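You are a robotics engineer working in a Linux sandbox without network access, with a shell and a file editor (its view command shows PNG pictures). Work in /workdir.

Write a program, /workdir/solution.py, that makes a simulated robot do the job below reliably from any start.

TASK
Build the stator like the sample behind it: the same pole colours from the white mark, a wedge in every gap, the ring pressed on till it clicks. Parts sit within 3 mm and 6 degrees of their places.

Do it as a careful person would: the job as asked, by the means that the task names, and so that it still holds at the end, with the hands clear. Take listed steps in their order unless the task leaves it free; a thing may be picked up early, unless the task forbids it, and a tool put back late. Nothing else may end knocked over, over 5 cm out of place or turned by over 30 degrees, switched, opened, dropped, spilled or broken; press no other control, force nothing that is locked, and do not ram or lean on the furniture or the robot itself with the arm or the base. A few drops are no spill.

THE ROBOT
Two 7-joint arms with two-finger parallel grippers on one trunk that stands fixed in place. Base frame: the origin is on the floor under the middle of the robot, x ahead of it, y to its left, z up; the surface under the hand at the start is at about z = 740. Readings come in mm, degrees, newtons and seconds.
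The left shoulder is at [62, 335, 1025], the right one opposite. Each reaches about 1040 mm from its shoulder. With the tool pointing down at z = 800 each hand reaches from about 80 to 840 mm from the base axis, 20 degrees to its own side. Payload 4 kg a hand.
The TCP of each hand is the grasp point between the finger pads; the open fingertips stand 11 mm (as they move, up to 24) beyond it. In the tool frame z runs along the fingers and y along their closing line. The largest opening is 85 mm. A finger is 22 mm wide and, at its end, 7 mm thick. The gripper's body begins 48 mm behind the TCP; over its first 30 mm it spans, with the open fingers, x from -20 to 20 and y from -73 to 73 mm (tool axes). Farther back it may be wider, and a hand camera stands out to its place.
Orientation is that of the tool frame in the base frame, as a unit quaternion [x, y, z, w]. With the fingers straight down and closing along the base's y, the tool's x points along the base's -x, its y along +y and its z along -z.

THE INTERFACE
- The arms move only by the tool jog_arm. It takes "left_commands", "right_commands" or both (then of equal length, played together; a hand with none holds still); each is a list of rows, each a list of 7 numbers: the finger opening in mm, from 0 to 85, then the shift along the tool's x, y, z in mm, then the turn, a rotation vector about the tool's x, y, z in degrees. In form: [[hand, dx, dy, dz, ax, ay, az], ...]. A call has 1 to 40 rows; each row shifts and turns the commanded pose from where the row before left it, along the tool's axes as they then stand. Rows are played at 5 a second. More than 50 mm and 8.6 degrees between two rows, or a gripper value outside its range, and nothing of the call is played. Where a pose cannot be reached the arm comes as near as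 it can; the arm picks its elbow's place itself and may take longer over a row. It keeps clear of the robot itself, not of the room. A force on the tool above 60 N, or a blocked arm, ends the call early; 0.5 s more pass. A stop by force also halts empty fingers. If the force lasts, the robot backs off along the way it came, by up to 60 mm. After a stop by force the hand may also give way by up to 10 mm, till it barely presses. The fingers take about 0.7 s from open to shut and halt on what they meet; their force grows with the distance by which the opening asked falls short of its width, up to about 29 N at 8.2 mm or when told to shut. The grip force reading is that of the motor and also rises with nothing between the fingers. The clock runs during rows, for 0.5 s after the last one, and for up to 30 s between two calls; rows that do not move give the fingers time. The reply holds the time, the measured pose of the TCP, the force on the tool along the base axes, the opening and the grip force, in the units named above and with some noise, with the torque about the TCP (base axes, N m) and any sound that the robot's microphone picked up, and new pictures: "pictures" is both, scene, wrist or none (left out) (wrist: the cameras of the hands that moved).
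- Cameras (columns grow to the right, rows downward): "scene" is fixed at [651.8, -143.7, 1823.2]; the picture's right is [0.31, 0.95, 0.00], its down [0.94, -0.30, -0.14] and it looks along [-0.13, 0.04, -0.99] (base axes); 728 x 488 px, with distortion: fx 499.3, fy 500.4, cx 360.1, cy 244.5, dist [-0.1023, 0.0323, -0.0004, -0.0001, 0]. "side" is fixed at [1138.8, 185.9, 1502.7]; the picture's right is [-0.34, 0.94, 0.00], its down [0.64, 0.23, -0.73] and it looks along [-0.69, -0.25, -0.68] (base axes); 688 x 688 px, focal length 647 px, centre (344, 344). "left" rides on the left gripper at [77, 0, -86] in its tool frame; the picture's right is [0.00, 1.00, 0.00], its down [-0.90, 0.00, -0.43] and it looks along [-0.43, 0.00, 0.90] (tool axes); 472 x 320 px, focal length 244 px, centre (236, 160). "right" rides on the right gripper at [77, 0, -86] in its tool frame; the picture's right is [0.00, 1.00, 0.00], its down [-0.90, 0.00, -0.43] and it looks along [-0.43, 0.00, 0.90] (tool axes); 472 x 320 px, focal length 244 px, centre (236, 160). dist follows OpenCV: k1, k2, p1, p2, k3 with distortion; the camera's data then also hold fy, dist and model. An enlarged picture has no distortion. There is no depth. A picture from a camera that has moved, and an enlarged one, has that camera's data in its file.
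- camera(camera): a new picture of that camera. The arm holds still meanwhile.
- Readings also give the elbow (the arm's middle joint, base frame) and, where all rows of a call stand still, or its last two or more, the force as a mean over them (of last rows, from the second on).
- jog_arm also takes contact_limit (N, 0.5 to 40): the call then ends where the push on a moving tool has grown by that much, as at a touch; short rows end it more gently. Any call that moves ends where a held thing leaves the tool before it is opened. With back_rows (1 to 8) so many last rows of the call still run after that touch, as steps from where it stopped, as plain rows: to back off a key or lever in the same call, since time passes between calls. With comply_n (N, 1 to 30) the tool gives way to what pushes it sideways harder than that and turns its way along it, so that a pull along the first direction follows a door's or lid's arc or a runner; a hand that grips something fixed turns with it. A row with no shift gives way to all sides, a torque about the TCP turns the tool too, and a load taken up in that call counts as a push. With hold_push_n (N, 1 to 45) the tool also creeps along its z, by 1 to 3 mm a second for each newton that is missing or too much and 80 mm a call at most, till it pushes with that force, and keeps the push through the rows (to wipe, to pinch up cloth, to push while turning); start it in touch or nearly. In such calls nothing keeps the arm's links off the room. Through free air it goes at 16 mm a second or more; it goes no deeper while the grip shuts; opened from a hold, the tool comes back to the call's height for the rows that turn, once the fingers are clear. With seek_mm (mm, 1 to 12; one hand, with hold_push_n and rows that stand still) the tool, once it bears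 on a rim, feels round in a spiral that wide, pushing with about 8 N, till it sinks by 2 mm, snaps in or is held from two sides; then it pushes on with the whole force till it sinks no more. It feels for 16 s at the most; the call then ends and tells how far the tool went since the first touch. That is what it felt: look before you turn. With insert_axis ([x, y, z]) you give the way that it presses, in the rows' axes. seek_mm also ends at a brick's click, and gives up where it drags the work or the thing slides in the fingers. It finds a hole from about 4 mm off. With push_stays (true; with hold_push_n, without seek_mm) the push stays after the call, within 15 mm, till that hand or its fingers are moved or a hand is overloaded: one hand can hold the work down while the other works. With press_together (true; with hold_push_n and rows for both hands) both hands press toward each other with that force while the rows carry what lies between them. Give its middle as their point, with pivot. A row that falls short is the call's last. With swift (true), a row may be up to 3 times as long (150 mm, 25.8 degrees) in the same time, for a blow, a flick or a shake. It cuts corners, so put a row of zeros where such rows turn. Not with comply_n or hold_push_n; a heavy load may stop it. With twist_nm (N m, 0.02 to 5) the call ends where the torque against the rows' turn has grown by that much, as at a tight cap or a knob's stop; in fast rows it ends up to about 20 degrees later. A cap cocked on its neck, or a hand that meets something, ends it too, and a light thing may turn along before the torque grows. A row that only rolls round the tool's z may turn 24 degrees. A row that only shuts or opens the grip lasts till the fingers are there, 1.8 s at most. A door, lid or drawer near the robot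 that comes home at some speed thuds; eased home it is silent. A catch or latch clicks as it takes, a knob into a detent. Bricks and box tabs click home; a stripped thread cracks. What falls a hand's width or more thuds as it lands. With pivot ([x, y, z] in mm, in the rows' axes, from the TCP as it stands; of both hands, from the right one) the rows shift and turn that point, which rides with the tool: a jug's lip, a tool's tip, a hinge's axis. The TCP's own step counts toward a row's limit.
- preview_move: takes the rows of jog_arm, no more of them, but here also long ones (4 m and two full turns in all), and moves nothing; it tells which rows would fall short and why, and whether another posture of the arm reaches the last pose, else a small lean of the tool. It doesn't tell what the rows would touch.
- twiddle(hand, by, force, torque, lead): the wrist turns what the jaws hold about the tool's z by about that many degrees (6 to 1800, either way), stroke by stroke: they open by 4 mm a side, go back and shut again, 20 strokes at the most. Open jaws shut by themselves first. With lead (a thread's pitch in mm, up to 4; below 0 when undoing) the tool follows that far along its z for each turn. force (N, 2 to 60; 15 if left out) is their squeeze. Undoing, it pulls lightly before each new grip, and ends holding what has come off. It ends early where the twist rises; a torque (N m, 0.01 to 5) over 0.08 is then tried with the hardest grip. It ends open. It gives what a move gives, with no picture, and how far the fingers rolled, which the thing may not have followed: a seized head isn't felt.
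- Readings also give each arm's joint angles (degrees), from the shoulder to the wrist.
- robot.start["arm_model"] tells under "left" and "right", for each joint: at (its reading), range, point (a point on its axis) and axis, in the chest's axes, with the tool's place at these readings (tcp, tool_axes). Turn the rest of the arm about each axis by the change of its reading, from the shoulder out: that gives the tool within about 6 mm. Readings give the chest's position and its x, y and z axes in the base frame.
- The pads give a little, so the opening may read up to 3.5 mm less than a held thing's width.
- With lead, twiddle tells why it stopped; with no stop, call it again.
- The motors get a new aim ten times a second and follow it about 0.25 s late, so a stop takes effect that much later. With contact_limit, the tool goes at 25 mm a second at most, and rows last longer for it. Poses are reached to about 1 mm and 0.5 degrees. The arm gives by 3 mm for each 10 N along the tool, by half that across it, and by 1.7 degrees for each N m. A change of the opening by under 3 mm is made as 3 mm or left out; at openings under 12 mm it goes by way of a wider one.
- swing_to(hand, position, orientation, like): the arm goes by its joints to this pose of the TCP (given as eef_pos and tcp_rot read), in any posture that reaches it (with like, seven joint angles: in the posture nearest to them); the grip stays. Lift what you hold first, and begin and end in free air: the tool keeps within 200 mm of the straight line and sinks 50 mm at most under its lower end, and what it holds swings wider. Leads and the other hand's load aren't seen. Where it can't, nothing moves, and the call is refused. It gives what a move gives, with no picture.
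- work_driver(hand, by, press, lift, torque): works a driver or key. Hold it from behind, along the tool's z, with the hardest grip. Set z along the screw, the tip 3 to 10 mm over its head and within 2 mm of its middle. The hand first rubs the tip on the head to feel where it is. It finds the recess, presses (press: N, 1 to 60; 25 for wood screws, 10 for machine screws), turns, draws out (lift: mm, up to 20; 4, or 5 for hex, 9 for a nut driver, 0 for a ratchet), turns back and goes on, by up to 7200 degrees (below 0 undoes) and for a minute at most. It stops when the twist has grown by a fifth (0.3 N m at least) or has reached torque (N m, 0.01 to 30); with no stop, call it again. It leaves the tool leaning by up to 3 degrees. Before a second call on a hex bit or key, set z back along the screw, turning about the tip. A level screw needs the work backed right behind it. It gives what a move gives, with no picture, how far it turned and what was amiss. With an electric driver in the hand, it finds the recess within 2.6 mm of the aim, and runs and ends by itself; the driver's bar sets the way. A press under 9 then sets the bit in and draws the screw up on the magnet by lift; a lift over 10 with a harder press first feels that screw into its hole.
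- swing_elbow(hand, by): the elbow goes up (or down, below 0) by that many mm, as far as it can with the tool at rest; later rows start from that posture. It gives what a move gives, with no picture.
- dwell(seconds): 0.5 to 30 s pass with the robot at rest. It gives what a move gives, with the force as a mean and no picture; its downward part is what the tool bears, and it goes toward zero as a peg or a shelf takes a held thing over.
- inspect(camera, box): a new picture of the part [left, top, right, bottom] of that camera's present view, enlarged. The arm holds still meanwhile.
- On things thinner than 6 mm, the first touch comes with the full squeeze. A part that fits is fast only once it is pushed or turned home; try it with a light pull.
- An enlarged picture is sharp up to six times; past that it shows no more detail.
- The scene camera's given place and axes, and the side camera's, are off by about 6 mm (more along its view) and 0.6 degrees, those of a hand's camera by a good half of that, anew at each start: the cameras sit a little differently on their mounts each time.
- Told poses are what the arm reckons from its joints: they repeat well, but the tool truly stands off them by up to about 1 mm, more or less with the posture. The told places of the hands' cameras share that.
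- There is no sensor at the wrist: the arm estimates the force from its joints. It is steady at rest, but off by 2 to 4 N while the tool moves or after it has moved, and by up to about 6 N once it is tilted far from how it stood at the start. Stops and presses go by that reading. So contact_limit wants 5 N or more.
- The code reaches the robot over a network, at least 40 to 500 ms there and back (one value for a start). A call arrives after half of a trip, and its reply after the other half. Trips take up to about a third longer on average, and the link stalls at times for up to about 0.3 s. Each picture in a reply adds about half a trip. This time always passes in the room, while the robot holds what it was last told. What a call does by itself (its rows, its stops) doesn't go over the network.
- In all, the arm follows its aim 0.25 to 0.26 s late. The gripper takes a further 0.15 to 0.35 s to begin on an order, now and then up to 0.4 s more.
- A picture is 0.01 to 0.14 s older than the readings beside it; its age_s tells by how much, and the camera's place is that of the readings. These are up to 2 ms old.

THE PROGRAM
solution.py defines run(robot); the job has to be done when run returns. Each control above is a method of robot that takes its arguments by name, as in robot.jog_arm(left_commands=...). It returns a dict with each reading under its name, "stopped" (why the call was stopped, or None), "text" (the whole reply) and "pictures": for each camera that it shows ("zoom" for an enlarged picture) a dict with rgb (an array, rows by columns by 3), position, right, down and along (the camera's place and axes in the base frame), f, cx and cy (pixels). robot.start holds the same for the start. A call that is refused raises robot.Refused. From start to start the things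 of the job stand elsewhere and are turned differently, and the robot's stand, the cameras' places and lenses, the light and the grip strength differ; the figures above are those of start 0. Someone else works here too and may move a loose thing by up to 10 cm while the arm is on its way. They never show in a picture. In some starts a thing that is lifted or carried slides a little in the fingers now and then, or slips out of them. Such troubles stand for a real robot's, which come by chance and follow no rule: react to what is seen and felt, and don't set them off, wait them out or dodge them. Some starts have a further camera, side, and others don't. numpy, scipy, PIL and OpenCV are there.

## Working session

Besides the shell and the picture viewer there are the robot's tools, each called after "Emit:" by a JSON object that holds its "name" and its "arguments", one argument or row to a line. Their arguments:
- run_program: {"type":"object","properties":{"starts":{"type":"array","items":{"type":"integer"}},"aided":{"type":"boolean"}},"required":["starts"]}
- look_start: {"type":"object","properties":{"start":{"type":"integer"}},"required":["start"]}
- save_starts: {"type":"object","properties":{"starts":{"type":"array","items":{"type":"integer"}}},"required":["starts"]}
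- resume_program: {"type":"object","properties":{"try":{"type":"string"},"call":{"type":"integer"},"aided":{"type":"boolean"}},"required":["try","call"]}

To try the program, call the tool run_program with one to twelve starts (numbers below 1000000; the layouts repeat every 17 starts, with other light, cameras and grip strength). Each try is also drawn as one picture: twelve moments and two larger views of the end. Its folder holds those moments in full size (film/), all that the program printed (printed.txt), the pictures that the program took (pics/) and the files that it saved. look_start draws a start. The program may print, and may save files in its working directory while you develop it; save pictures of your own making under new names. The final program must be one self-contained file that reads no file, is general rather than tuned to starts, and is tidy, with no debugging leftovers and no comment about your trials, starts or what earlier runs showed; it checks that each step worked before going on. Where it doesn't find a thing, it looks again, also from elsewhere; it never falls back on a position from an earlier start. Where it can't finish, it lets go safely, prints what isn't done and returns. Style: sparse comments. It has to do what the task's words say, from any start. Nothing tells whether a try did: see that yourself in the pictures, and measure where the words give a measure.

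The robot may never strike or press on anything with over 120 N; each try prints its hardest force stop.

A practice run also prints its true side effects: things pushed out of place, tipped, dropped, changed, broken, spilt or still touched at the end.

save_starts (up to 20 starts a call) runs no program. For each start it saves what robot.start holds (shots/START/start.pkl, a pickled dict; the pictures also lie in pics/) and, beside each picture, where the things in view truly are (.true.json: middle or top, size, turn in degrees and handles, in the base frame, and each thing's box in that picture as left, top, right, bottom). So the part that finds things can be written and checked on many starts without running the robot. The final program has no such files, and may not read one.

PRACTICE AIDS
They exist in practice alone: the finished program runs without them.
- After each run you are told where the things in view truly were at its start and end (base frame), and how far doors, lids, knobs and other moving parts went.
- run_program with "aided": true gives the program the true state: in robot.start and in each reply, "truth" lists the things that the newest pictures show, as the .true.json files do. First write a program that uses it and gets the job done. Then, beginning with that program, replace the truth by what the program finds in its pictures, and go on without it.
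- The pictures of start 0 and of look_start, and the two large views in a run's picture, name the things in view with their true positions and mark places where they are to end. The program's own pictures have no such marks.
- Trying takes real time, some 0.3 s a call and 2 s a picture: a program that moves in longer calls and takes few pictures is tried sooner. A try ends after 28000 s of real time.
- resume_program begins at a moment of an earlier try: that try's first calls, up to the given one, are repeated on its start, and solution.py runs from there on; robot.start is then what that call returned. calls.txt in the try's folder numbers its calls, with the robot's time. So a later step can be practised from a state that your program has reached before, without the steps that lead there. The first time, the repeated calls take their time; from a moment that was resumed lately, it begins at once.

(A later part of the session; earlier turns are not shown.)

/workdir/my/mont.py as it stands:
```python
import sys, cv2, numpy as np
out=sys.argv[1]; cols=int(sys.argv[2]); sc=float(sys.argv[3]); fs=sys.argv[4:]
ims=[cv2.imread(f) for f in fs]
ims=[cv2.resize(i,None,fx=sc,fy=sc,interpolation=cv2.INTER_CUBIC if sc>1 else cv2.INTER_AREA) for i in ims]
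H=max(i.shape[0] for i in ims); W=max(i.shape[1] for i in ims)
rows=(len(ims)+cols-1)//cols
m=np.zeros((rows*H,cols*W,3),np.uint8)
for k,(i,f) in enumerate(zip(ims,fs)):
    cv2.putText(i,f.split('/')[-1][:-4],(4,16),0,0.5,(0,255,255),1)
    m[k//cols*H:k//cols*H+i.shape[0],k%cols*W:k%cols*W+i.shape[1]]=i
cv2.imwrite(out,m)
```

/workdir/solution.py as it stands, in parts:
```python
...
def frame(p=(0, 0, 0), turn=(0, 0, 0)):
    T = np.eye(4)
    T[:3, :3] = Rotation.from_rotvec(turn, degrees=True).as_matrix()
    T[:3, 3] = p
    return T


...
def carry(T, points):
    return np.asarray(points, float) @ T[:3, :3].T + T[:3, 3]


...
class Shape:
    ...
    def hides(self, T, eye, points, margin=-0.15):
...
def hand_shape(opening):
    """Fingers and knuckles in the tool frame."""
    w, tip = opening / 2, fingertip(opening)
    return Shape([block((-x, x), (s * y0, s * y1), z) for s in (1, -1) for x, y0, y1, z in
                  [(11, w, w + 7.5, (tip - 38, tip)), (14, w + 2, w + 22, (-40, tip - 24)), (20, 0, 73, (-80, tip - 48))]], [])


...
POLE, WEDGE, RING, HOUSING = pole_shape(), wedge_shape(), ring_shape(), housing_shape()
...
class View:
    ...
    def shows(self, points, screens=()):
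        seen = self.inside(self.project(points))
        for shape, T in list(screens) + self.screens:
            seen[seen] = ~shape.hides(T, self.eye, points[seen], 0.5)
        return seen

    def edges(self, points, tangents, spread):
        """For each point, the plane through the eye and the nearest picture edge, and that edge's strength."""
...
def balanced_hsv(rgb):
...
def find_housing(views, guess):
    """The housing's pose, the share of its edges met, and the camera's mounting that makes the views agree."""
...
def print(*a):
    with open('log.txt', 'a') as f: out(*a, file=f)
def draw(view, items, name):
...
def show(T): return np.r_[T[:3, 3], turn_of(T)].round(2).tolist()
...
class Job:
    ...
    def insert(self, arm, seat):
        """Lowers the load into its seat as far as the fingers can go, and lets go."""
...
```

Emit:
{"name": "run_program", "arguments": {
  "starts": [14,3,4,5],
  "aided": true
}}

```text
start 14: the program crashed; ended at 357 s after 161 calls; force stops 0; side effects: pole wedge1 is still touched; picture: runs/017_start14/film.png
truly, at the start (base frame, mm): red pole middle [712.0, 163.0, 773.0], turned -51.0 degrees; coil wedge middle [515.0, -314.0, 766.0], turned -58.0 degrees; yellow pole middle [499.0, -15.0, 773.0], turned 24.0 degrees; coil wedge middle [508.0, -393.0, 766.0], turned -20.0 degrees; blue pole middle [500.0, 153.0, 773.0], turned -162.0 degrees; coil wedge middle [597.0, -500.0, 766.0], turned 167.0 degrees; red pole middle [666.0, 228.0, 773.0], turned 102.0 degrees; coil wedge middle [649.0, -322.0, 766.0], turned -106.0 degrees; yellow pole middle [602.0, 75.0, 773.0], turned -55.0 degrees; coil wedge middle [565.0, -351.0, 766.0], turned 116.0 degrees; blue pole middle [530.0, 63.0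, 773.0], turned -174.0 degrees; coil wedge middle [673.0, -407.0, 766.0], turned 76.0 degrees; locking ring middle [849.0, -299.0, 756.0], turned -44.0 degrees
truly, at the end (base frame, mm): red pole middle [607.0, -120.0, 787.0], turned 180.0 degrees; coil wedge middle [515.0, -314.0, 766.0], turned -58.0 degrees; yellow pole middle [631.0, -161.0, 787.0], turned -119.0 degrees; coil wedge middle [499.0, -387.0, 850.0], turned 5.0 degrees; blue pole middle [631.0, -79.0, 787.0], turned 120.0 degrees; coil wedge middle [597.0, -500.0, 766.0], turned 167.0 degrees; red pole middle [703.0, -120.0, 787.0], turned 0.0 degrees; coil wedge middle [649.0, -322.0, 766.0], turned -106.0 degrees; yellow pole middle [679.0, -78.0, 787.0], turned 60.0 degrees; coil wedge middle [565.0, -351.0, 766.0], turned 116.0 degrees; blue pole middle [679.0, -162.0, 787.0], turned -60.0 degrees; coil wedge middle [673.0, -407.0, 766.0], turned 76.0 degrees; locking ring middle [849.0, -299.0, 756.0], turned -44.0 degrees
the wedge does not go in 249.2 349.0
STOPPED the right arm stopped on its way
Traceback (most recent call last):
  File "solution.py", line 1329, in run
    job.recover()
    ~~~~~~~~~~~^^
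  File "solution.py", line 1278, in recover
    self.set_down(arm)
    ~~~~~~~~~~~~~^^^^^
  File "solution.py", line 1219, in set_down
    self.travel(arm, at_height(goal, SAFE_Z + 10) @ inv(load.hold))
    ~~~~~~~~~~~^^^^^^^^^^^^^^^^^^^^^^^^^^^^^^^^^^^^^^^^^^^^^^^^^^^^
  File "solution.py", line 931, in travel
    self.must(arm, arm.move(*way, T, opening=opening, step=32 if arm.load else 45, turn=6.5 if arm.load else 8, rest=rest))
    ~~~~~~~~~^^^^^^^^^^^^^^^^^^^^^^^^^^^^^^^^^^^^^^^^^^^^^^^^^^^^^^^^^^^^^^^^^^^^^^^^^^^^^^^^^^^^^^^^^^^^^^^^^^^^^^^^^^^^^^
  File "solution.py", line 941, in must
    raise Trouble('the %s arm stopped on its way' % arm.side)
<run_path>.Trouble: the right arm stopped on its way

start 3: the program ran to its end; ended at 300 s after 146 calls; force stops 0; side effects: none; picture: runs/017_start3/film.png
truly, at the start (base frame, mm): red pole middle [691.0, 189.0, 773.0], turned -62.0 degrees; coil wedge middle [546.0, -156.0, 766.0], turned -103.0 degrees; yellow pole middle [573.0, 131.0, 773.0], turned 29.0 degrees; coil wedge middle [632.0, -365.0, 766.0], turned -34.0 degrees; blue pole middle [525.0, 300.0, 773.0], turned -159.0 degrees; coil wedge middle [636.0, -433.0, 766.0], turned -146.0 degrees; red pole middle [710.0, 315.0, 773.0], turned 65.0 degrees; coil wedge middle [686.0, -192.0, 766.0], turned -1.0 degrees; yellow pole middle [700.0, 79.0, 773.0], turned -174.0 degrees; coil wedge middle [590.0, -206.0, 766.0], turned 104.0 degrees; blue pole middle [484.0, 124.0, 773.0], turned 155.0 degrees; coil wedge middle [606.0, -307.0, 766.0], turned -140.0 degrees; locking ring middle [840.0, -214.0, 756.0], turned -78.0 degrees
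truly, at the end (base frame, mm): red pole middle [607.0, -70.0, 787.0], turned 178.0 degrees; coil wedge middle [546.0, -156.0, 766.0], turned -103.0 degrees; yellow pole middle [631.0, -111.0, 787.0], turned -119.0 degrees; coil wedge middle [632.0, -365.0, 766.0], turned -34.0 degrees; blue pole middle [679.0, -111.0, 787.0], turned -60.0 degrees; coil wedge middle [636.0, -433.0, 766.0], turned -146.0 degrees; red pole middle [703.0, -70.0, 787.0], turned 0.0 degrees; coil wedge middle [686.0, -192.0, 766.0], turned -1.0 degrees; yellow pole middle [738.0, 87.0, 759.0], turned 9.0 degrees; coil wedge middle [590.0, -206.0, 766.0], turned 104.0 degrees; blue pole middle [631.0, -29.0, 787.0], turned 120.0 degrees; coil wedge middle [606.0, -307.0, 766.0], turned -140.0 degrees; locking ring middle [840.0, -214.0, 756.0], turned -78.0 degrees
the red pole is not where it was seen 164.2 104.5
the yellow pole slipped out of the fingers 244.7 104.5
the yellow pole is not where it was seen 256.6 104.5
the yellow pole is not where it was seen 268.9 104.5
the yellow pole is not where it was seen 281.7 104.5
the yellow pole is not where it was seen 294.4 104.5
STOPPED the yellow pole could not be fitted

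start 4: the program ran to its end; ended at 547 s after 254 calls; force stops 0; side effects: none; picture: runs/017_start4/film.png
truly, at the start (base frame, mm): red pole middle [741.0, 187.0, 773.0], turned -98.0 degrees; coil wedge middle [497.0, -216.0, 766.0], turned -71.0 degrees; yellow pole middle [502.0, 70.0, 773.0], turned 7.0 degrees; coil wedge middle [482.0, -271.0, 766.0], turned -68.0 degrees; blue pole middle [549.0, 243.0, 773.0], turned 158.0 degrees; coil wedge middle [490.0, -412.0, 766.0], turned -85.0 degrees; red pole middle [716.0, 300.0, 773.0], turned -3.0 degrees; coil wedge middle [537.0, -329.0, 766.0], turned -1.0 degrees; yellow pole middle [731.0, 42.0, 773.0], turned -65.0 degrees; coil wedge middle [536.0, -269.0, 766.0], turned -121.0 degrees; blue pole middle [583.0, 171.0, 773.0], turned 176.0 degrees; coil wedge middle [555.0, -483.0, 766.0], turned -108.0 degrees; locking ring middle [733.0, -302.0, 756.0], turned -61.0 degrees
truly, at the end (base frame, mm): red pole middle [608.0, -120.0, 787.0], turned 180.0 degrees; coil wedge middle [701.0, -147.0, 780.0], turned -30.0 degrees; yellow pole middle [631.0, -161.0, 787.0], turned -120.0 degrees; coil wedge middle [608.0, -147.0, 780.0], turned -150.0 degrees; blue pole middle [631.0, -78.0, 787.0], turned 120.0 degrees; coil wedge middle [655.0, -173.0, 780.0], turned -89.0 degrees; red pole middle [703.0, -120.0, 787.0], turned 1.0 degrees; coil wedge middle [701.0, -93.0, 780.0], turned 30.0 degrees; yellow pole middle [679.0, -79.0, 787.0], turned 61.0 degrees; coil wedge middle [655.0, -67.0, 780.0], turned 90.0 degrees; blue pole middle [679.0, -162.0, 787.0], turned -59.0 degrees; coil wedge middle [608.0, -94.0, 780.0], turned 150.0 degrees; locking ring middle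 [655.0, -120.0, 817.0], turned 90.0 degrees
CLICK True

start 5: the program ran to its end; ended at 55 s after 25 calls; force stops 0; side effects: none; picture: runs/017_start5/film.png
truly, at the start (base frame, mm): red pole middle [667.0, 176.0, 773.0], turned -162.0 degrees; coil wedge middle [583.0, -395.0, 766.0], turned -51.0 degrees; yellow pole middle [518.0, 79.0, 773.0], turned -9.0 degrees; coil wedge middle [480.0, -303.0, 766.0], turned -74.0 degrees; blue pole middle [530.0, 240.0, 773.0], turned -165.0 degrees; coil wedge middle [441.0, -415.0, 766.0], turned -160.0 degrees; red pole middle [605.0, 155.0, 773.0], turned 86.0 degrees; coil wedge middle [455.0, -237.0, 766.0], turned 17.0 degrees; yellow pole middle [671.0, 50.0, 773.0], turned -108.0 degrees; coil wedge middle [527.0, -367.0, 766.0], turned 69.0 degrees; blue pole middle [596.0, 41.0, 773.0], turned 169.0 degrees; coil wedge middle [637.0, -496.0, 766.0], turned 23.0 degrees; locking ring middle [731.0, -294.0, 756.0], turned -50.0 degrees
truly, at the end (base frame, mm): red pole middle [667.0, 176.0, 773.0], turned -162.0 degrees; coil wedge middle [583.0, -395.0, 766.0], turned -51.0 degrees; yellow pole middle [518.0, 79.0, 773.0], turned -9.0 degrees; coil wedge middle [480.0, -303.0, 766.0], turned -74.0 degrees; blue pole middle [530.0, 240.0, 773.0], turned -165.0 degrees; coil wedge middle [441.0, -415.0, 766.0], turned -160.0 degrees; red pole middle [605.0, 155.0, 773.0], turned 86.0 degrees; coil wedge middle [455.0, -237.0, 766.0], turned 17.0 degrees; yellow pole middle [671.0, 50.0, 773.0], turned -108.0 degrees; coil wedge middle [527.0, -367.0, 766.0], turned 69.0 degrees; blue pole middle [596.0, 41.0, 773.0], turned 169.0 degrees; coil wedge middle [637.0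, -496.0, 766.0], turned 23.0 degrees; locking ring middle [731.0, -294.0, 756.0], turned -50.0 degrees
STOPPED the housing could not be measured
```

```bash
cd /workdir; cat runs/017_start5/log.txt | cut -c1-250; echo; grep -v -- '->' runs/017_start14/log.txt | tail -42 | cut -c1-330
```

```text
survey [0. 0.] [842.  42.] [('r', 602, 162), ('r', 670, 175), ('y', 675, 52), ('y', 520, 72), ('b', 595, 45), ('b', 528, 238), ('w', 488, -302), ('w', 462, -238), ('w', 642, -492), ('w', 370, -25), ('w', 532, -362), ('w', 445, -412), ('w', 588, -395)
   view [603.91, -119.38, 808.92, 0.02, 0.01, -0.09] 0.72
   view [604.64, -122.11, 809.29, 0.0, 0.01, -0.14] 0.65
   view [606.32, -121.38, 809.42, 0.01, 0.0, -0.05] 0.66
   view [606.31, -119.76, 809.14, 0.01, -0.0, -0.26] 0.67
left housing [605.44, -120.54, 807.26, 0.01, 0.03, -0.21] 0.59 mount [-0.82, -0.25, 2.67, -0.16, 0.01, 0.03]
   view [603.91, -119.38, 808.92, 0.02, 0.01, -0.09] 0.72
   view [604.64, -122.11, 809.29, 0.0, 0.01, -0.14] 0.65
   view [606.32, -121.38, 809.42, 0.01, 0.0, -0.05] 0.66
   view [606.31, -119.76, 809.14, 0.01, -0.0, -0.26] 0.67
   view [606.54, -120.27, 809.39, 0.01, -0.01, -0.19] 0.62
   view [604.93, -121.93, 809.13, -0.0, 0.01, -0.02] 0.68
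   view [603.59, -120.97, 809.24, 0.0, 0.02, -0.1] 0.66
left housing [605.3, -120.58, 807.27, 0.03, 0.0, -0.14] 0.57 mount [-0.81, -0.59, 2.56, -0.22, 0.02, -0.02]

  down True 2 [0.61, 0.99, 2.39, 0.08, -0.4, 0.07] [-2.4 -0.9 -0.3] 25.1 
  seated [0.01, 0.26, 0.29, -0.42, 0.29, 0.05] 0.98 1 ERR [0.6, 0.2, 0.3] -0 tilt 0 []
blue to -60 by right from [504. 144.] t 185.3
  locate blue [500.41, 152.67, 740.61, 0.0, 0.0, -162.43] 0.86 0.3 ERR [0.4, -0.3, 0.6] -0 tilt 0
  plan 0.0 w 24.8 tilt 0 twist 45 -10
  hover [501.27, 153.63, 740.78, -0.0, 0.0, -162.66] 0.99 0.89 ERR [1.3, 0.6, 0.8] -1 tilt 0
  grip 25.1 [ 0.2 -0.5  1.8] [-0.04, 1.06, -1.62, -0.05, 0.32, 0.26] 265.1
    held [(np.float32(0.91), [-0.3, -0.27, -0.15, 0.09, -0.9, -0.3])]
  measure [-0.3, -0.27, -0.15, 0.09, -0.9, -0.3] 0.91 H [0.14, 0.36, 0.05, -0.0, -0.0, -0.06] 0.92 25.1 [ 1.6 -1.3 -1.6] ERR [1.6, -0.2, 0.1] -0 tilt 1
  down True 2 [0.38, -0.97, 0.63, 0.09, -0.54, -0.01] [ 1.6 -1.7 -0.5] 25.1 
  seated [-0.13, -0.09, 0.22, 0.15, -0.23, 0.02] 0.97 1 ERR [1.2, -0.2, 0.2] -0 tilt 0 []
wedge to 30 by right from [ 512. -393.] t 277.3
  locate wedge [508.02, -392.72, 739.89, 0.0, 0.01, -20.61] 0.9 0.12 ERR [0.0, 0.3, -0.1] -1 tilt 0
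  plan 0.1 w 23.2 tilt 0 twist 122 -34
  hover [507.99, -392.71, 739.84, 0.0, 0.01, -20.92] 0.97 0.93 ERR [-0.0, 0.3, -0.2] -1 tilt 0
  grip 22.8 [ 1.3 -0.7  4. ] [0.52, -1.04, -0.91, 0.21, -0.36, 0.16] 291.6
    held [(np.float32(0.6), [-0.68, -0.06, -0.16, 0.8, 0.44, -0.48]), (np.float32(0.71), [25.16, -16.22, 10.48, -16.75, -27.91, 0.25]), (np.float32(0.76), [26.46, -18.03, 12.86, -19.31, -33.27, 0.87]), (np.float32(0.72), [24.17, -17.59, 12.15, -18.53, -30.89, 0.12]), (np.float32(0.62), [18.29, -12.18, 6.61, -12.71, -21.49, 0.36]
  measure [26.46, -18.03, 12.86, -19.31, -33.27, 0.87] 0.76 H [-0.21, 0.44, -0.07, 0.0, -0.0, -0.02] 0.8 22.8 [ 0.5 -0.8  2.2] ERR [-16.0, 2.2, 6.7] 7 tilt 1
    held [(np.float32(0.73), [-0.09, 0.27, -0.04, -0.2, -0.07, 0.19]), (np.float32(0.75), [-1.44, 5.05, 20.62, -4.74, -7.33, 0.73]), (np.float32(0.73), [7.03, -3.92, 9.78, -18.06, -24.7, -1.0]), (np.float32(0.81), [2.18, 0.58, 11.26, -15.59, -23.18, -3.14]), (np.float32(0.77), [-22.39, 15.41, 17.17, 15.81, 24.0, -0.45]), (np.flo
  measure [-28.06, 18.29, 11.57, 19.14, 34.25, -2.04] 0.9 H [-0.33, 0.03, 0.18, -0.0, 0.0, 0.02] 0.93 22.8 [ 0.9 -1.   2.8] ERR [0.0, -0.0, 0.9] -1 tilt 38
    held [(np.float32(0.59), [0.45, 0.09, -0.55, 0.17, -0.08, -0.12]), (np.float32(0.67), [29.0, -16.15, 10.5, -13.03, -23.61, 0.1]), (np.float32(0.73), [28.18, -17.58, 10.17, -18.1, -33.1, -0.14]), (np.float32(0.71), [28.29, -17.59, 9.82, -17.98, -32.67, 0.18]), (np.float32(0.58), [11.84, -9.34, -1.81, -6.36, -10.2, -4.11]), (n
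  measure [28.18, -17.58, 10.17, -18.1, -33.1, -0.14] 0.73 H [-0.41, 0.41, -0.07, 0.0, 0.0, -0.02] 0.85 22.8 [ 0.4 -1.1  1.5] ERR [-16.3, 2.2, 5.1] 4 tilt 1
  down False 33.9 [-0.89, -0.34, 62.31, -0.14, 0.31, 0.0] [-0.9 -2.   3. ] 22.8 ["stopped in row 12 (right hand): the force on the tool changed by as much as was asked; the commanded pose now lies on the row's line, as far along as the tool got"]
    held [(np.float32(0.67), [-0.05, 0.21, 0.08, -0.18, -0.03, 0.02]), (np.float32(0.81), [1.84, 1.89, 15.09, -13.17, -22.13, -2.07])]
  measure [1.84, 1.89, 15.09, -13.17, -22.13, -2.07] 0.81 H [-0.47, 0.15, 0.24, -0.01, 0.0, -0.01] 0.92 22.8 [ 1.5 -1.6  3.3] ERR [-5.6, -1.5, 6.9] -7 tilt 37
    held [(np.float32(0.82), [0.39, 0.11, 0.9, 0.1, 0.05, 0.06]), (np.float32(0.8), [1.26, -1.91, 3.05, -2.47, 4.46, -4.36])]
  measure [0.39, 0.11, 0.9, 0.1, 0.05, 0.06] 0.82 H [-0.57, -0.09, 0.51, -0.01, 0.01, 0.02] 0.86 22.8 [ 1.7 -1.4  3.7] ERR [-8.4, -2.0, 4.9] -26 tilt 62
  down True 51.4 [-4.36, -2.27, 58.8, 0.29, 1.1, 0.3] [ 1.1  2.2 14. ] 22.8 
    held [(np.float32(0.78), [0.58, 0.14, 1.65, 0.27, -0.49, 0.42]), (np.float32(0.77), [-0.72, 1.03, -1.68, -1.05, 0.97, -5.77]), (np.float32(0.77), [1.57, -2.35, -0.17, -2.99, -4.16, -2.94]), (np.float32(0.74), [0.08, -1.35, -2.08, -4.01, -2.29, -7.2]), (np.float32(0.78), [-1.19, 1.73, -1.0, 0.26, 2.43, -7.22]), (np.float32(0.
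  measure [0.64, 1.48, 7.26, 4.62, 5.12, -3.99] 0.8 H [-0.43, -0.32, 0.36, -0.02, 0.01, 0.03] 0.89 22.8 [ 1.4 -1.1  4.8] ERR [-11.1, -2.9, 10.5] -33 tilt 66
    held [(np.float32(0.77), [-0.09, -0.26, 0.31, -0.35, 0.01, -0.43]), (np.float32(0.78), [1.81, -2.01, 2.28, -4.26, 1.84, -3.2]), (np.float32(0.72), [4.09, -3.89, -5.15, -7.91, -8.56, -3.24]), (np.float32(0.77), [-1.07, -0.14, -3.91, -3.08, -0.08, -5.49]), (np.float32(0.77), [2.27, 0.51, 8.41, 0.45, 5.25, -2.81]), (np.float32(
  measure [-0.09, -0.26, 0.31, -0.35, 0.01, -0.43] 0.79 H [-0.41, -0.0, 0.35, -0.02, 0.01, 0.03] 0.87 22.8 [ 0.9 -1.2  3.2] ERR [-10.3, -3.5, 11.7] -26 tilt 60
  down True 58.1 [-4.96, -2.51, 66.17, 0.46, 1.41, 0.4] [ 3.4  2.5 17.2] 22.8 
    held [(np.float32(0.76), [0.18, 0.07, 0.55, -0.13, -0.13, -0.01]), (np.float32(0.77), [0.01, -0.48, -0.44, -3.08, 2.21, -4.78]), (np.float32(0.74), [5.54, -2.99, -5.63, -7.24, -11.66, -4.32]), (np.float32(0.76), [-0.12, -1.95, -8.1, -6.27, -4.53, -4.56]), (np.float32(0.78), [0.69, -0.57, 3.4, -1.94, 3.96, -4.71]), (np.float3
  measure [0.18, 0.07, 0.55, -0.13, -0.13, -0.01] 0.78 H [-0.23, 0.04, 0.24, -0.01, 0.0, 0.04] 0.87 22.8 [ 0.4 -1.6  1.7] ERR [-10.3, -3.6, 12.2] -27 tilt 61
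  down True 58.7 [-4.76, -2.22, 66.38, 0.29, 1.19, 0.4] [ 3.7  2.4 14.9] 22.8 
    held [(np.float32(0.77), [0.26, -0.03, 0.86, 0.12, 0.44, 0.59]), (np.float32(0.74), [-0.34, -1.22, -5.55, -4.35, -1.58, -3.55]), (np.float32(0.75), [7.57, -3.15, -3.1, -6.05, -14.23, -1.68]), (np.float32(0.73), [-0.6, -1.02, -8.13, -5.17, -2.78, -7.24]), (np.float32(0.74), [0.46, 0.39, 3.22, -0.93, 5.14, -6.31]), (np.float32
  measure [0.26, -0.03, 0.86, 0.12, 0.44, 0.59] 0.77 H [-0.35, 0.14, 0.22, -0.01, 0.0, 0.04] 0.87 22.8 [ 0.5 -1.2  2.9] ERR [-9.9, -3.8, 13.9] -27 tilt 61
  down True 59.5 [-5.06, -1.7, 66.75, 0.4, 1.29, 0.25] [ 3.1  2.1 13.5] 22.8 
TROUBLE the wedge does not go in [(34.6, []), (22.8, [])]
   stop ['right hand out of reach, approached as far as the arm can: row 28 (row 28: joint 6 at its end (1 is at the shoulder); short by 3.0 mm and 2.0 degrees)']
   stop ['right hand out of reach, approached as far as the arm can: row 2 (row 2: joint 6 at its end (1 is at the shoulder); short by 4.0 mm and 1.0 degrees)']
```

```bash
cd /workdir && grep -n -B14 -A12 'lost' runs/017_start3/log.txt | cut -c1-330
```

```text
86-  grip 25.2 [ 1.2 -0.6  0.8] [0.08, 0.15, -0.02, 0.03, 0.13, -0.01] 214.4
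87-    held [(np.float32(0.89), [-0.11, -0.87, 0.97, 0.2, 0.11, -0.55])]
88-  measure [-0.11, -0.87, 0.97, 0.2, 0.11, -0.55] 0.89 H [-0.35, -0.23, -0.27, -0.01, -0.01, -0.01] 0.88 25.2 [-0.3  0.3 -3.3] ERR [-0.5, 2.0, -0.1] -0 tilt 1
89-      -> 25 held
90-  down True 2 [0.29, -1.32, 2.57, -0.29, -0.11, -0.1] [-3.6  2.5 -1.2] 25.2 
91-  seated [0.25, -0.05, -0.53, 0.03, -0.28, 0.23] 0.98 1 ERR [-0.1, 0.4, -1.2] -1 tilt 0 []
92-      -> 26 seated
93-yellow to -120 by left from [704.  79.] t 228.6
94-  locate yellow [699.01, 78.88, 739.7, 0.01, -0.01, -174.36] 0.85 0.22 ERR [-1.0, -0.1, -0.3] -0 tilt 0
95-      -> 27 find
96-  plan 0.4 w 24.8 tilt 8 twist -51 -16
97-  hover [699.83, 78.5, 739.67, 0.0, -0.01, -174.29] 0.98 0.8 ERR [-0.2, -0.5, -0.3] -0 tilt 0
98-      -> 28 hover
99-  grip 25.2 [0.5 1.3 1.8] [-0.07, -0.0, -0.03, 0.01, 0.03, -0.06] 242.9
100:   lost ['heard: thud', 'stopped in row 6 (left hand): the held thing left the tool; the commanded pose is now the measured one'] 0.0 [631.3, 79.5, 914.8, 137.77, -107.8, 9.47] 244.7 ['heard: thud']
101-TROUBLE the yellow pole slipped out of the fingers [(0.0, ['heard: thud']), (34.8, [])]
102-survey [-8. -6.] [937.  64.] [('y', 717, 76), ('y', 762, 86), ('w', 687, -188), ('w', 604, -306), ('w', 634, -428), ('w', 590, -201), ('w', 547, -158), ('w', 632, -364), ('r', 842, -214)]
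103-yellow to -120 by left from [717.  76.] t 248.7
104-  locate yellow [720.79, 80.86, 739.8, 0.0, -0.0, -76.72] 0.52 0.01 ERR [-17.2, -6.1, 13.8] -86 tilt 90
105-      -> 29 find
106-TROUBLE the yellow pole is not where it was seen [(84.9, ['heard: thud']), (34.8, [])]
107-survey [-8. -6.] [940.  64.] [('y', 717, 76), ('y', 762, 86), ('w', 687, -188), ('w', 604, -306), ('w', 634, -428), ('w', 590, -201), ('w', 547, -158), ('w', 634, -364), ('r', 842, -214)]
108-yellow to -120 by left from [717.  76.] t 261.6
109-  locate yellow [721.47, 80.66, 739.85, 0.0, 0.0, -77.56] 0.52 0.01 ERR [-16.5, -6.3, 13.9] -87 tilt 90
110-      -> 30 find
111-TROUBLE the yellow pole is not where it was seen [(84.9, ['heard: thud']), (34.8, [])]
112-survey [-8. -6.] [937.  64.] [('y', 717, 76), ('y', 762, 86), ('w', 687, -188), ('w', 604, -306), ('w', 634, -428), ('w', 590, -201), ('w', 547, -158), ('w', 632, -364), ('r', 842, -214)]
```

```bash
cd /workdir && ls runs/017_start14/*held.jpg | tr '\n' ' '; ls runs/017_start5/pics | tr '\n' ' '; python my/mont.py my/m.png 3 0.65 runs/017_start14/d03[0-3]*.jpg runs/017_start3/d029_find.jpg $(ls runs/017_start5/pics/*zoom.png | head -1)
```

```text
runs/017_start14/d007_held.jpg runs/017_start14/d012_held.jpg runs/017_start14/d016_held.jpg runs/017_start14/d020_held.jpg runs/017_start14/d024_held.jpg runs/017_start14/d028_held.jpg runs/017_start14/d032_held.jpg runs/017_start14/d033_held.jpg runs/017_start14/d034_held.jpg runs/017_start14/d035_held.jpg runs/017_start14/d036_held.jpg runs/017_start14/d037_held.jpg runs/017_start14/d038_held.jpg runs/017_start14/d039_held.jpg runs/017_start14/d040_held.jpg 000_left.json 000_left.png 000_right.json 000_right.png 000_scene.json 000_scene.png 000_side.json 000_side.png 004_scene.json 004_scene.png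 008_zoom.json 008_zoom.png 011_zoom.json 011_zoom.png 015_zoom.json 015_zoom.png 018_zoom.json 018_zoom.png 022_zoom.json 022_zoom.png 026_zoom.json 026_zoom.png 029_zoom.json 029_zoom.png 
```

View /workdir/my/m.png

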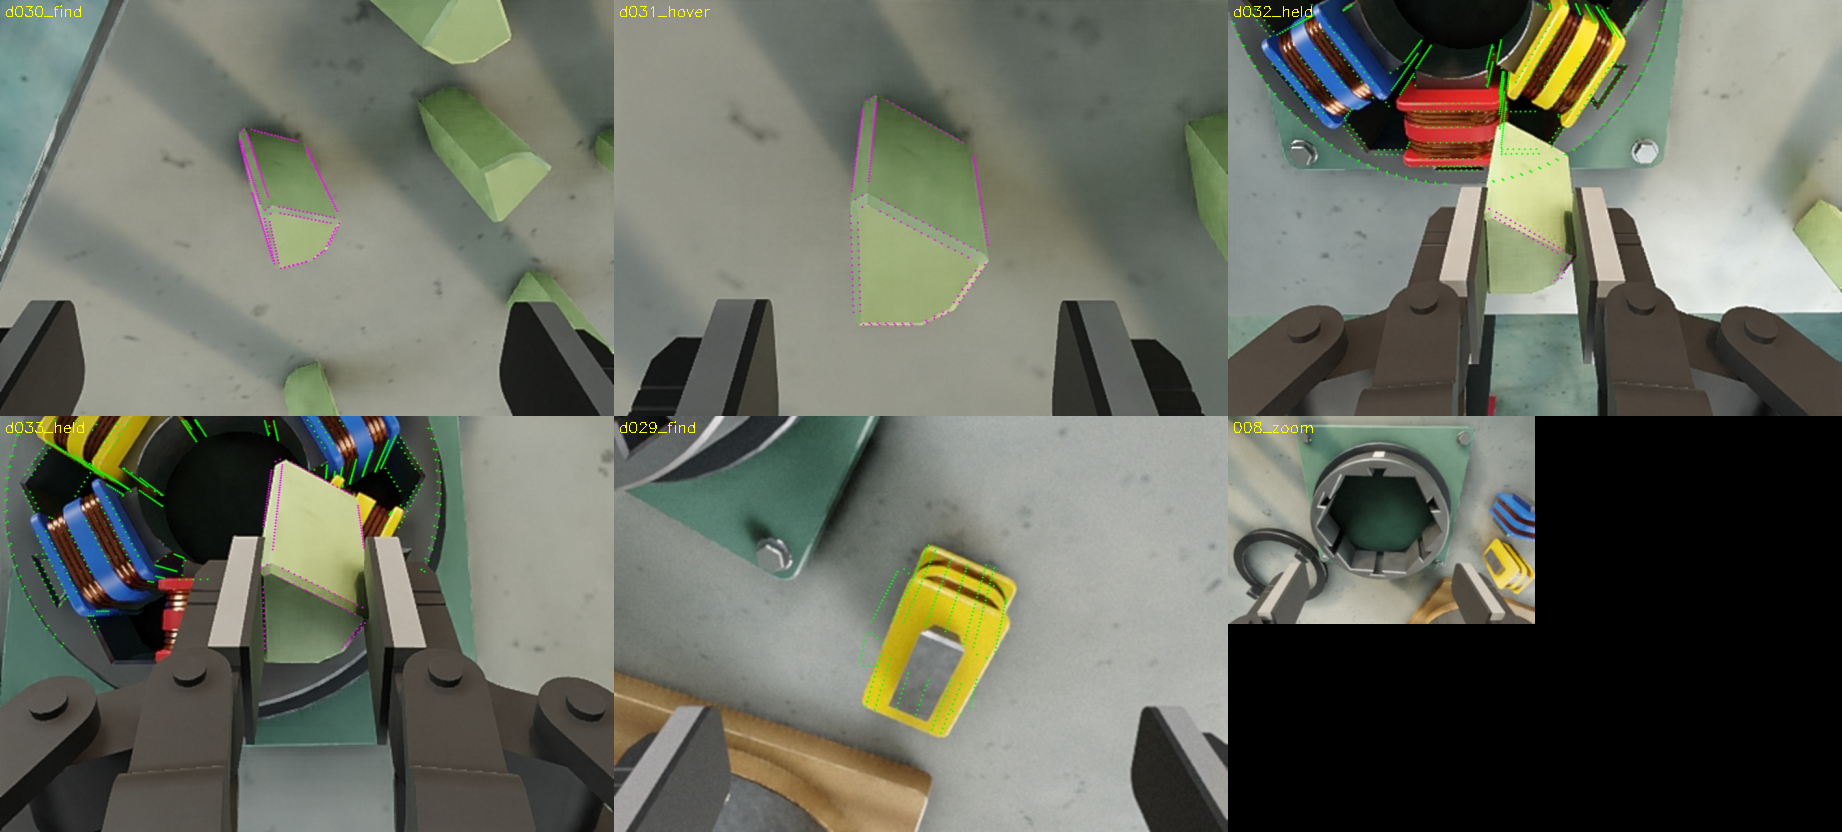

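```bash
cd /workdir && cat > my/lib.py <<'EOF'
import sys, json, pickle, time, glob, os
sys.path.insert(0,'/workdir')
import solution
from solution import *
solution.print=print=out
def load(f):
    d=json.load(open(f+'.json')); d['rgb']=cv2.imread(f+'.png')[:,:,::-1].copy(); return d
def loadpk(f,width=None):
    rgb,ff,c,told,T,scr,items=pickle.load(open(f,'rb'))
    v=View(dict(rgb=rgb,f=ff,cx=c[0],cy=c[1],position=told[:3,3],right=told[:3,0],down=told[:3,1],along=told[:3,2]))
    v.T=T; v.hand=scr[0]
    if width is not None: v.screens=[(hand_shape(width),scr[0])]
    return v,items
os.chdir('/workdir/my')
EOF
cat > my/t5.py <<'EOF'
from lib import *
v,items=loadpk('../runs/017_start14/d032_held.pkl',22.8)
h=balanced_hsv(v.rgb)
for p in ((228,130),(225,160),(225,200),(215,210)): print(v.rgb[p[1],p[0]],h[p[1],p[0]])
views=[View(load(f[:-4])) for f in sorted(glob.glob('../runs/017_start5/pics/*zoom.png'))]
T=frame((605.4,-120.5,807.2))
T,share,mount=find_housing(views[:4],T)
print(show(T),share,show(mount))
v=views[0]
P=carry(T,HOUSING.points); seen=v.shows(P)&~HOUSING.hides(T,v.eye,P)
n,s=v.edges(P[seen],(HOUSING.tangents@T[:3,:3].T)[seen],0.4)
r=(n*(P[seen]-v.eye)).sum(1)
print(np.percentile(s,[10,25,50,75]),np.percentile(abs(r),[25,50,75,90]), v.f)
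draw(v,[(HOUSING,T)],'cal5')
v,items=loadpk('../runs/017_start14/d001_cal.pkl',85);T=items[0]
P=carry(T,HOUSING.points); seen=v.shows(P)&~HOUSING.hides(T,v.eye,P)
n,s=v.edges(P[seen],(HOUSING.tangents@T[:3,:3].T)[seen],0.4)
r=(n*(P[seen]-v.eye)).sum(1)
print(np.percentile(s,[10,25,50,75]),np.percentile(abs(r),[25,50,75,90]), v.f)
EOF
cd my; rm -f d0*; export OMP_NUM_THREADS=1; python t5.py; python mont.py m.png 2 1 d001_cal5.jpg ../runs/017_start14/d001_cal.jpg; grep -h measure ../runs/017_start{3,4}/log.txt | cut -c1-200
```

```text
[219 225 160] [57.25617     0.2694634   0.86935896]
[216 222 157] [57.610565  0.274722  0.858435]
[156 170 126] [73.20514     0.23389053  0.65126497]
[155 169 125] [73.21863     0.23389983  0.64496094]
   view [605.03, -118.47, 808.65, 0.02, 0.01, -0.09] 0.72
   view [605.24, -121.01, 809.11, 0.0, 0.0, -0.13] 0.65
   view [607.01, -120.53, 809.53, 0.01, 0.0, -0.05] 0.66
   view [607.34, -118.96, 809.25, 0.01, -0.0, -0.27] 0.67
[606.22, -119.65, 807.43, 0.01, 0.03, -0.19] 0.6051453948020935 [-0.71, -0.45, 2.27, -0.18, -0.04, -0.01]
[1. 1. 1. 1.] [0.16277774 0.30948443 0.55895096 0.93287678] 310.0
      -> 1 cal5
[1. 1. 1. 1.] [0.05607309 0.14114826 0.27227797 0.4839046 ] 314.0
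  measure [-0.28, -0.33, -0.2, -0.12, 0.79, 0.25] 0.86 H [0.04, 0.21, 0.14, -0.01, -0.01, 0.02] 0.9 25.2 [-2.9  0.5 -4.9] ERR [1.5, -0.1, -0.3] 0 tilt 1
  measure [0.32, -0.08, 0.16, 0.08, 0.37, 0.04] 0.86 H [-0.21, -0.28, 0.33, -0.0, -0.02, 0.01] 0.91 25.2 [-0.8  0.2 -3.1] ERR [-0.3, 0.6, 0.7] -0 tilt 1
  measure [-0.13, -0.51, -2.87, -2.34, 0.46, -1.82] 0.91 H [-0.05, 0.42, -0.17, -0.0, 0.0, 0.0] 0.88 25.2 [-0.4  0.3 -2.3] ERR [0.9, -1.3, -3.0] -2 tilt 0
  measure [-0.17, -0.08, -0.11, 0.28, -0.36, 0.22] 0.95 H [0.07, 0.19, -0.16, -0.01, 0.0, 0.02] 0.87 25.2 [-1.   1.7 -2.8] ERR [-1.5, -0.9, -1.2] 0 tilt 0
  measure [-0.11, -0.87, 0.97, 0.2, 0.11, -0.55] 0.89 H [-0.35, -0.23, -0.27, -0.01, -0.01, -0.01] 0.88 25.2 [-0.3  0.3 -3.3] ERR [-0.5, 2.0, -0.1] -0 tilt 1
   lost ['heard: thud', 'stopped in row 6 (left hand): the held thing left the tool; the commanded pose is now the measured one'] 0.0 [631.3, 79.5, 914.8, 137.77, -107.8, 9.47] 244.7 ['heard: thud']
  measure [-0.03, 0.35, -0.1, -0.27, 0.01, 0.04] 0.83 H [-0.13, -0.12, -0.18, -0.0, -0.0, -0.02] 0.94 25.3 [ 2.2 -0.2 -2.7] ERR [0.4, 1.4, 0.6] 0 tilt 0
  measure [-0.31, 0.01, -0.19, -0.01, -0.36, 0.03] 0.94 H [-0.57, -0.58, -0.32, 0.0, 0.01, 0.02] 0.93 25.3 [ 1.6 -1.4 -2.4] ERR [-1.1, 0.3, -0.6] -0 tilt 1
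  measure [-0.19, 0.17, 0.07, -0.15, -0.4, -0.51] 0.89 H [0.0, -0.26, -0.15, 0.0, -0.0, -0.05] 0.94 25.3 [ 0.   2.6 -3.7] ERR [0.4, 0.8, -0.5] -1 tilt 1
  measure [0.04, -0.39, 0.42, 0.07, 0.04, 0.06] 0.9 H [0.0, -0.08, -0.09, -0.0, -0.01, 0.01] 0.92 25.3 [-0.5  2.8 -3.2] ERR [-0.0, -1.4, 0.4] -1 tilt 1
  measure [0.22, 0.69, 0.34, 0.31, -0.29, -0.75] 0.91 H [0.02, 0.38, -0.09, -0.0, 0.0, 0.02] 0.9 25.3 [ 2.7  0.  -2. ] ERR [0.4, -0.0, 0.4] -1 tilt 0
  measure [0.42, -0.77, 0.09, -0.16, 0.03, -0.09] 0.92 H [0.32, 0.29, -0.2, -0.0, -0.0, -0.06] 0.9 25.3 [ 0.9 -0.5 -1.5] ERR [1.0, -0.4, 0.5] -0 tilt 0
  measure [-0.5, 0.2, 0.03, 0.46, 0.32, -0.15] 0.93 H [-0.15, -0.05, -0.06, 0.0, -0.0, 0.01] 0.88 22.8 [-1.8  0.6 -0.4] ERR [-0.2, 0.2, 0.2] -1 tilt 1
  measure [-1.21, -2.36, -3.18, -1.27, 2.0, 2.32] 0.85 H [0.0, -0.24, -0.22, 0.01, -0.01, 0.01] 0.86 22.8 [ 0.9  1.3 -1.7] ERR [-1.2, 1.2, -2.9] 2 tilt 2
  measure [1.01, 0.35, 0.29, 0.21, -0.88, -0.55] 0.87 H [-0.02, -0.25, -0.13, 0.01, -0.01, 0.01] 0.89 22.8 [ 0.2 -1.3 -0.5] ERR [-0.6, 1.1, -1.9] 1 tilt 0
  measure [-0.08, -0.08, 0.14, -0.18, -0.57, -0.24] 0.87 H [0.06, -0.18, -0.14, 0.01, 0.0, -0.01] 0.92 22.8 [-0.2  0.5  0.4] ERR [0.4, -0.3, -0.3] -0 tilt 0
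  measure [0.37, 0.03, -0.18, -0.29, -0.79, 0.14] 0.82 H [0.12, -0.02, 0.15, -0.0, 0.0, 0.03] 0.93 22.8 [-1.6  2.5 -0.2] ERR [-0.2, -0.0, 0.4] -1 tilt 1
  measure [0.25, 0.06, -0.04, 0.45, -0.1, 0.11] 0.82 H [0.14, 0.01, 0.06, -0.0, -0.0, 0.02] 0.93 22.8 [1.  3.5 0.6] ERR [-0.1, 0.7, 0.3] -1 tilt 0
  measure [-0.31, 0.08, -0.17, -1.44, -0.07, 0.35] 0.9 H [-0.16, 0.16, -0.06, -0.0, -0.0, 0.03] 0.86 22.8 [0.5 1.7 1.7] ERR [-0.1, -0.2, -0.5] -0 tilt 2
  measure [0.41, 0.21, -0.03, -0.29, -0.64, -0.13] 0.82 H [0.16, 0.11, 0.02, -0.0, 0.0, -0.0] 0.86 22.1 [-0.4  0.3 -0.5] ERR [-0.9, -0.1, 1.1] -179 tilt 0
```

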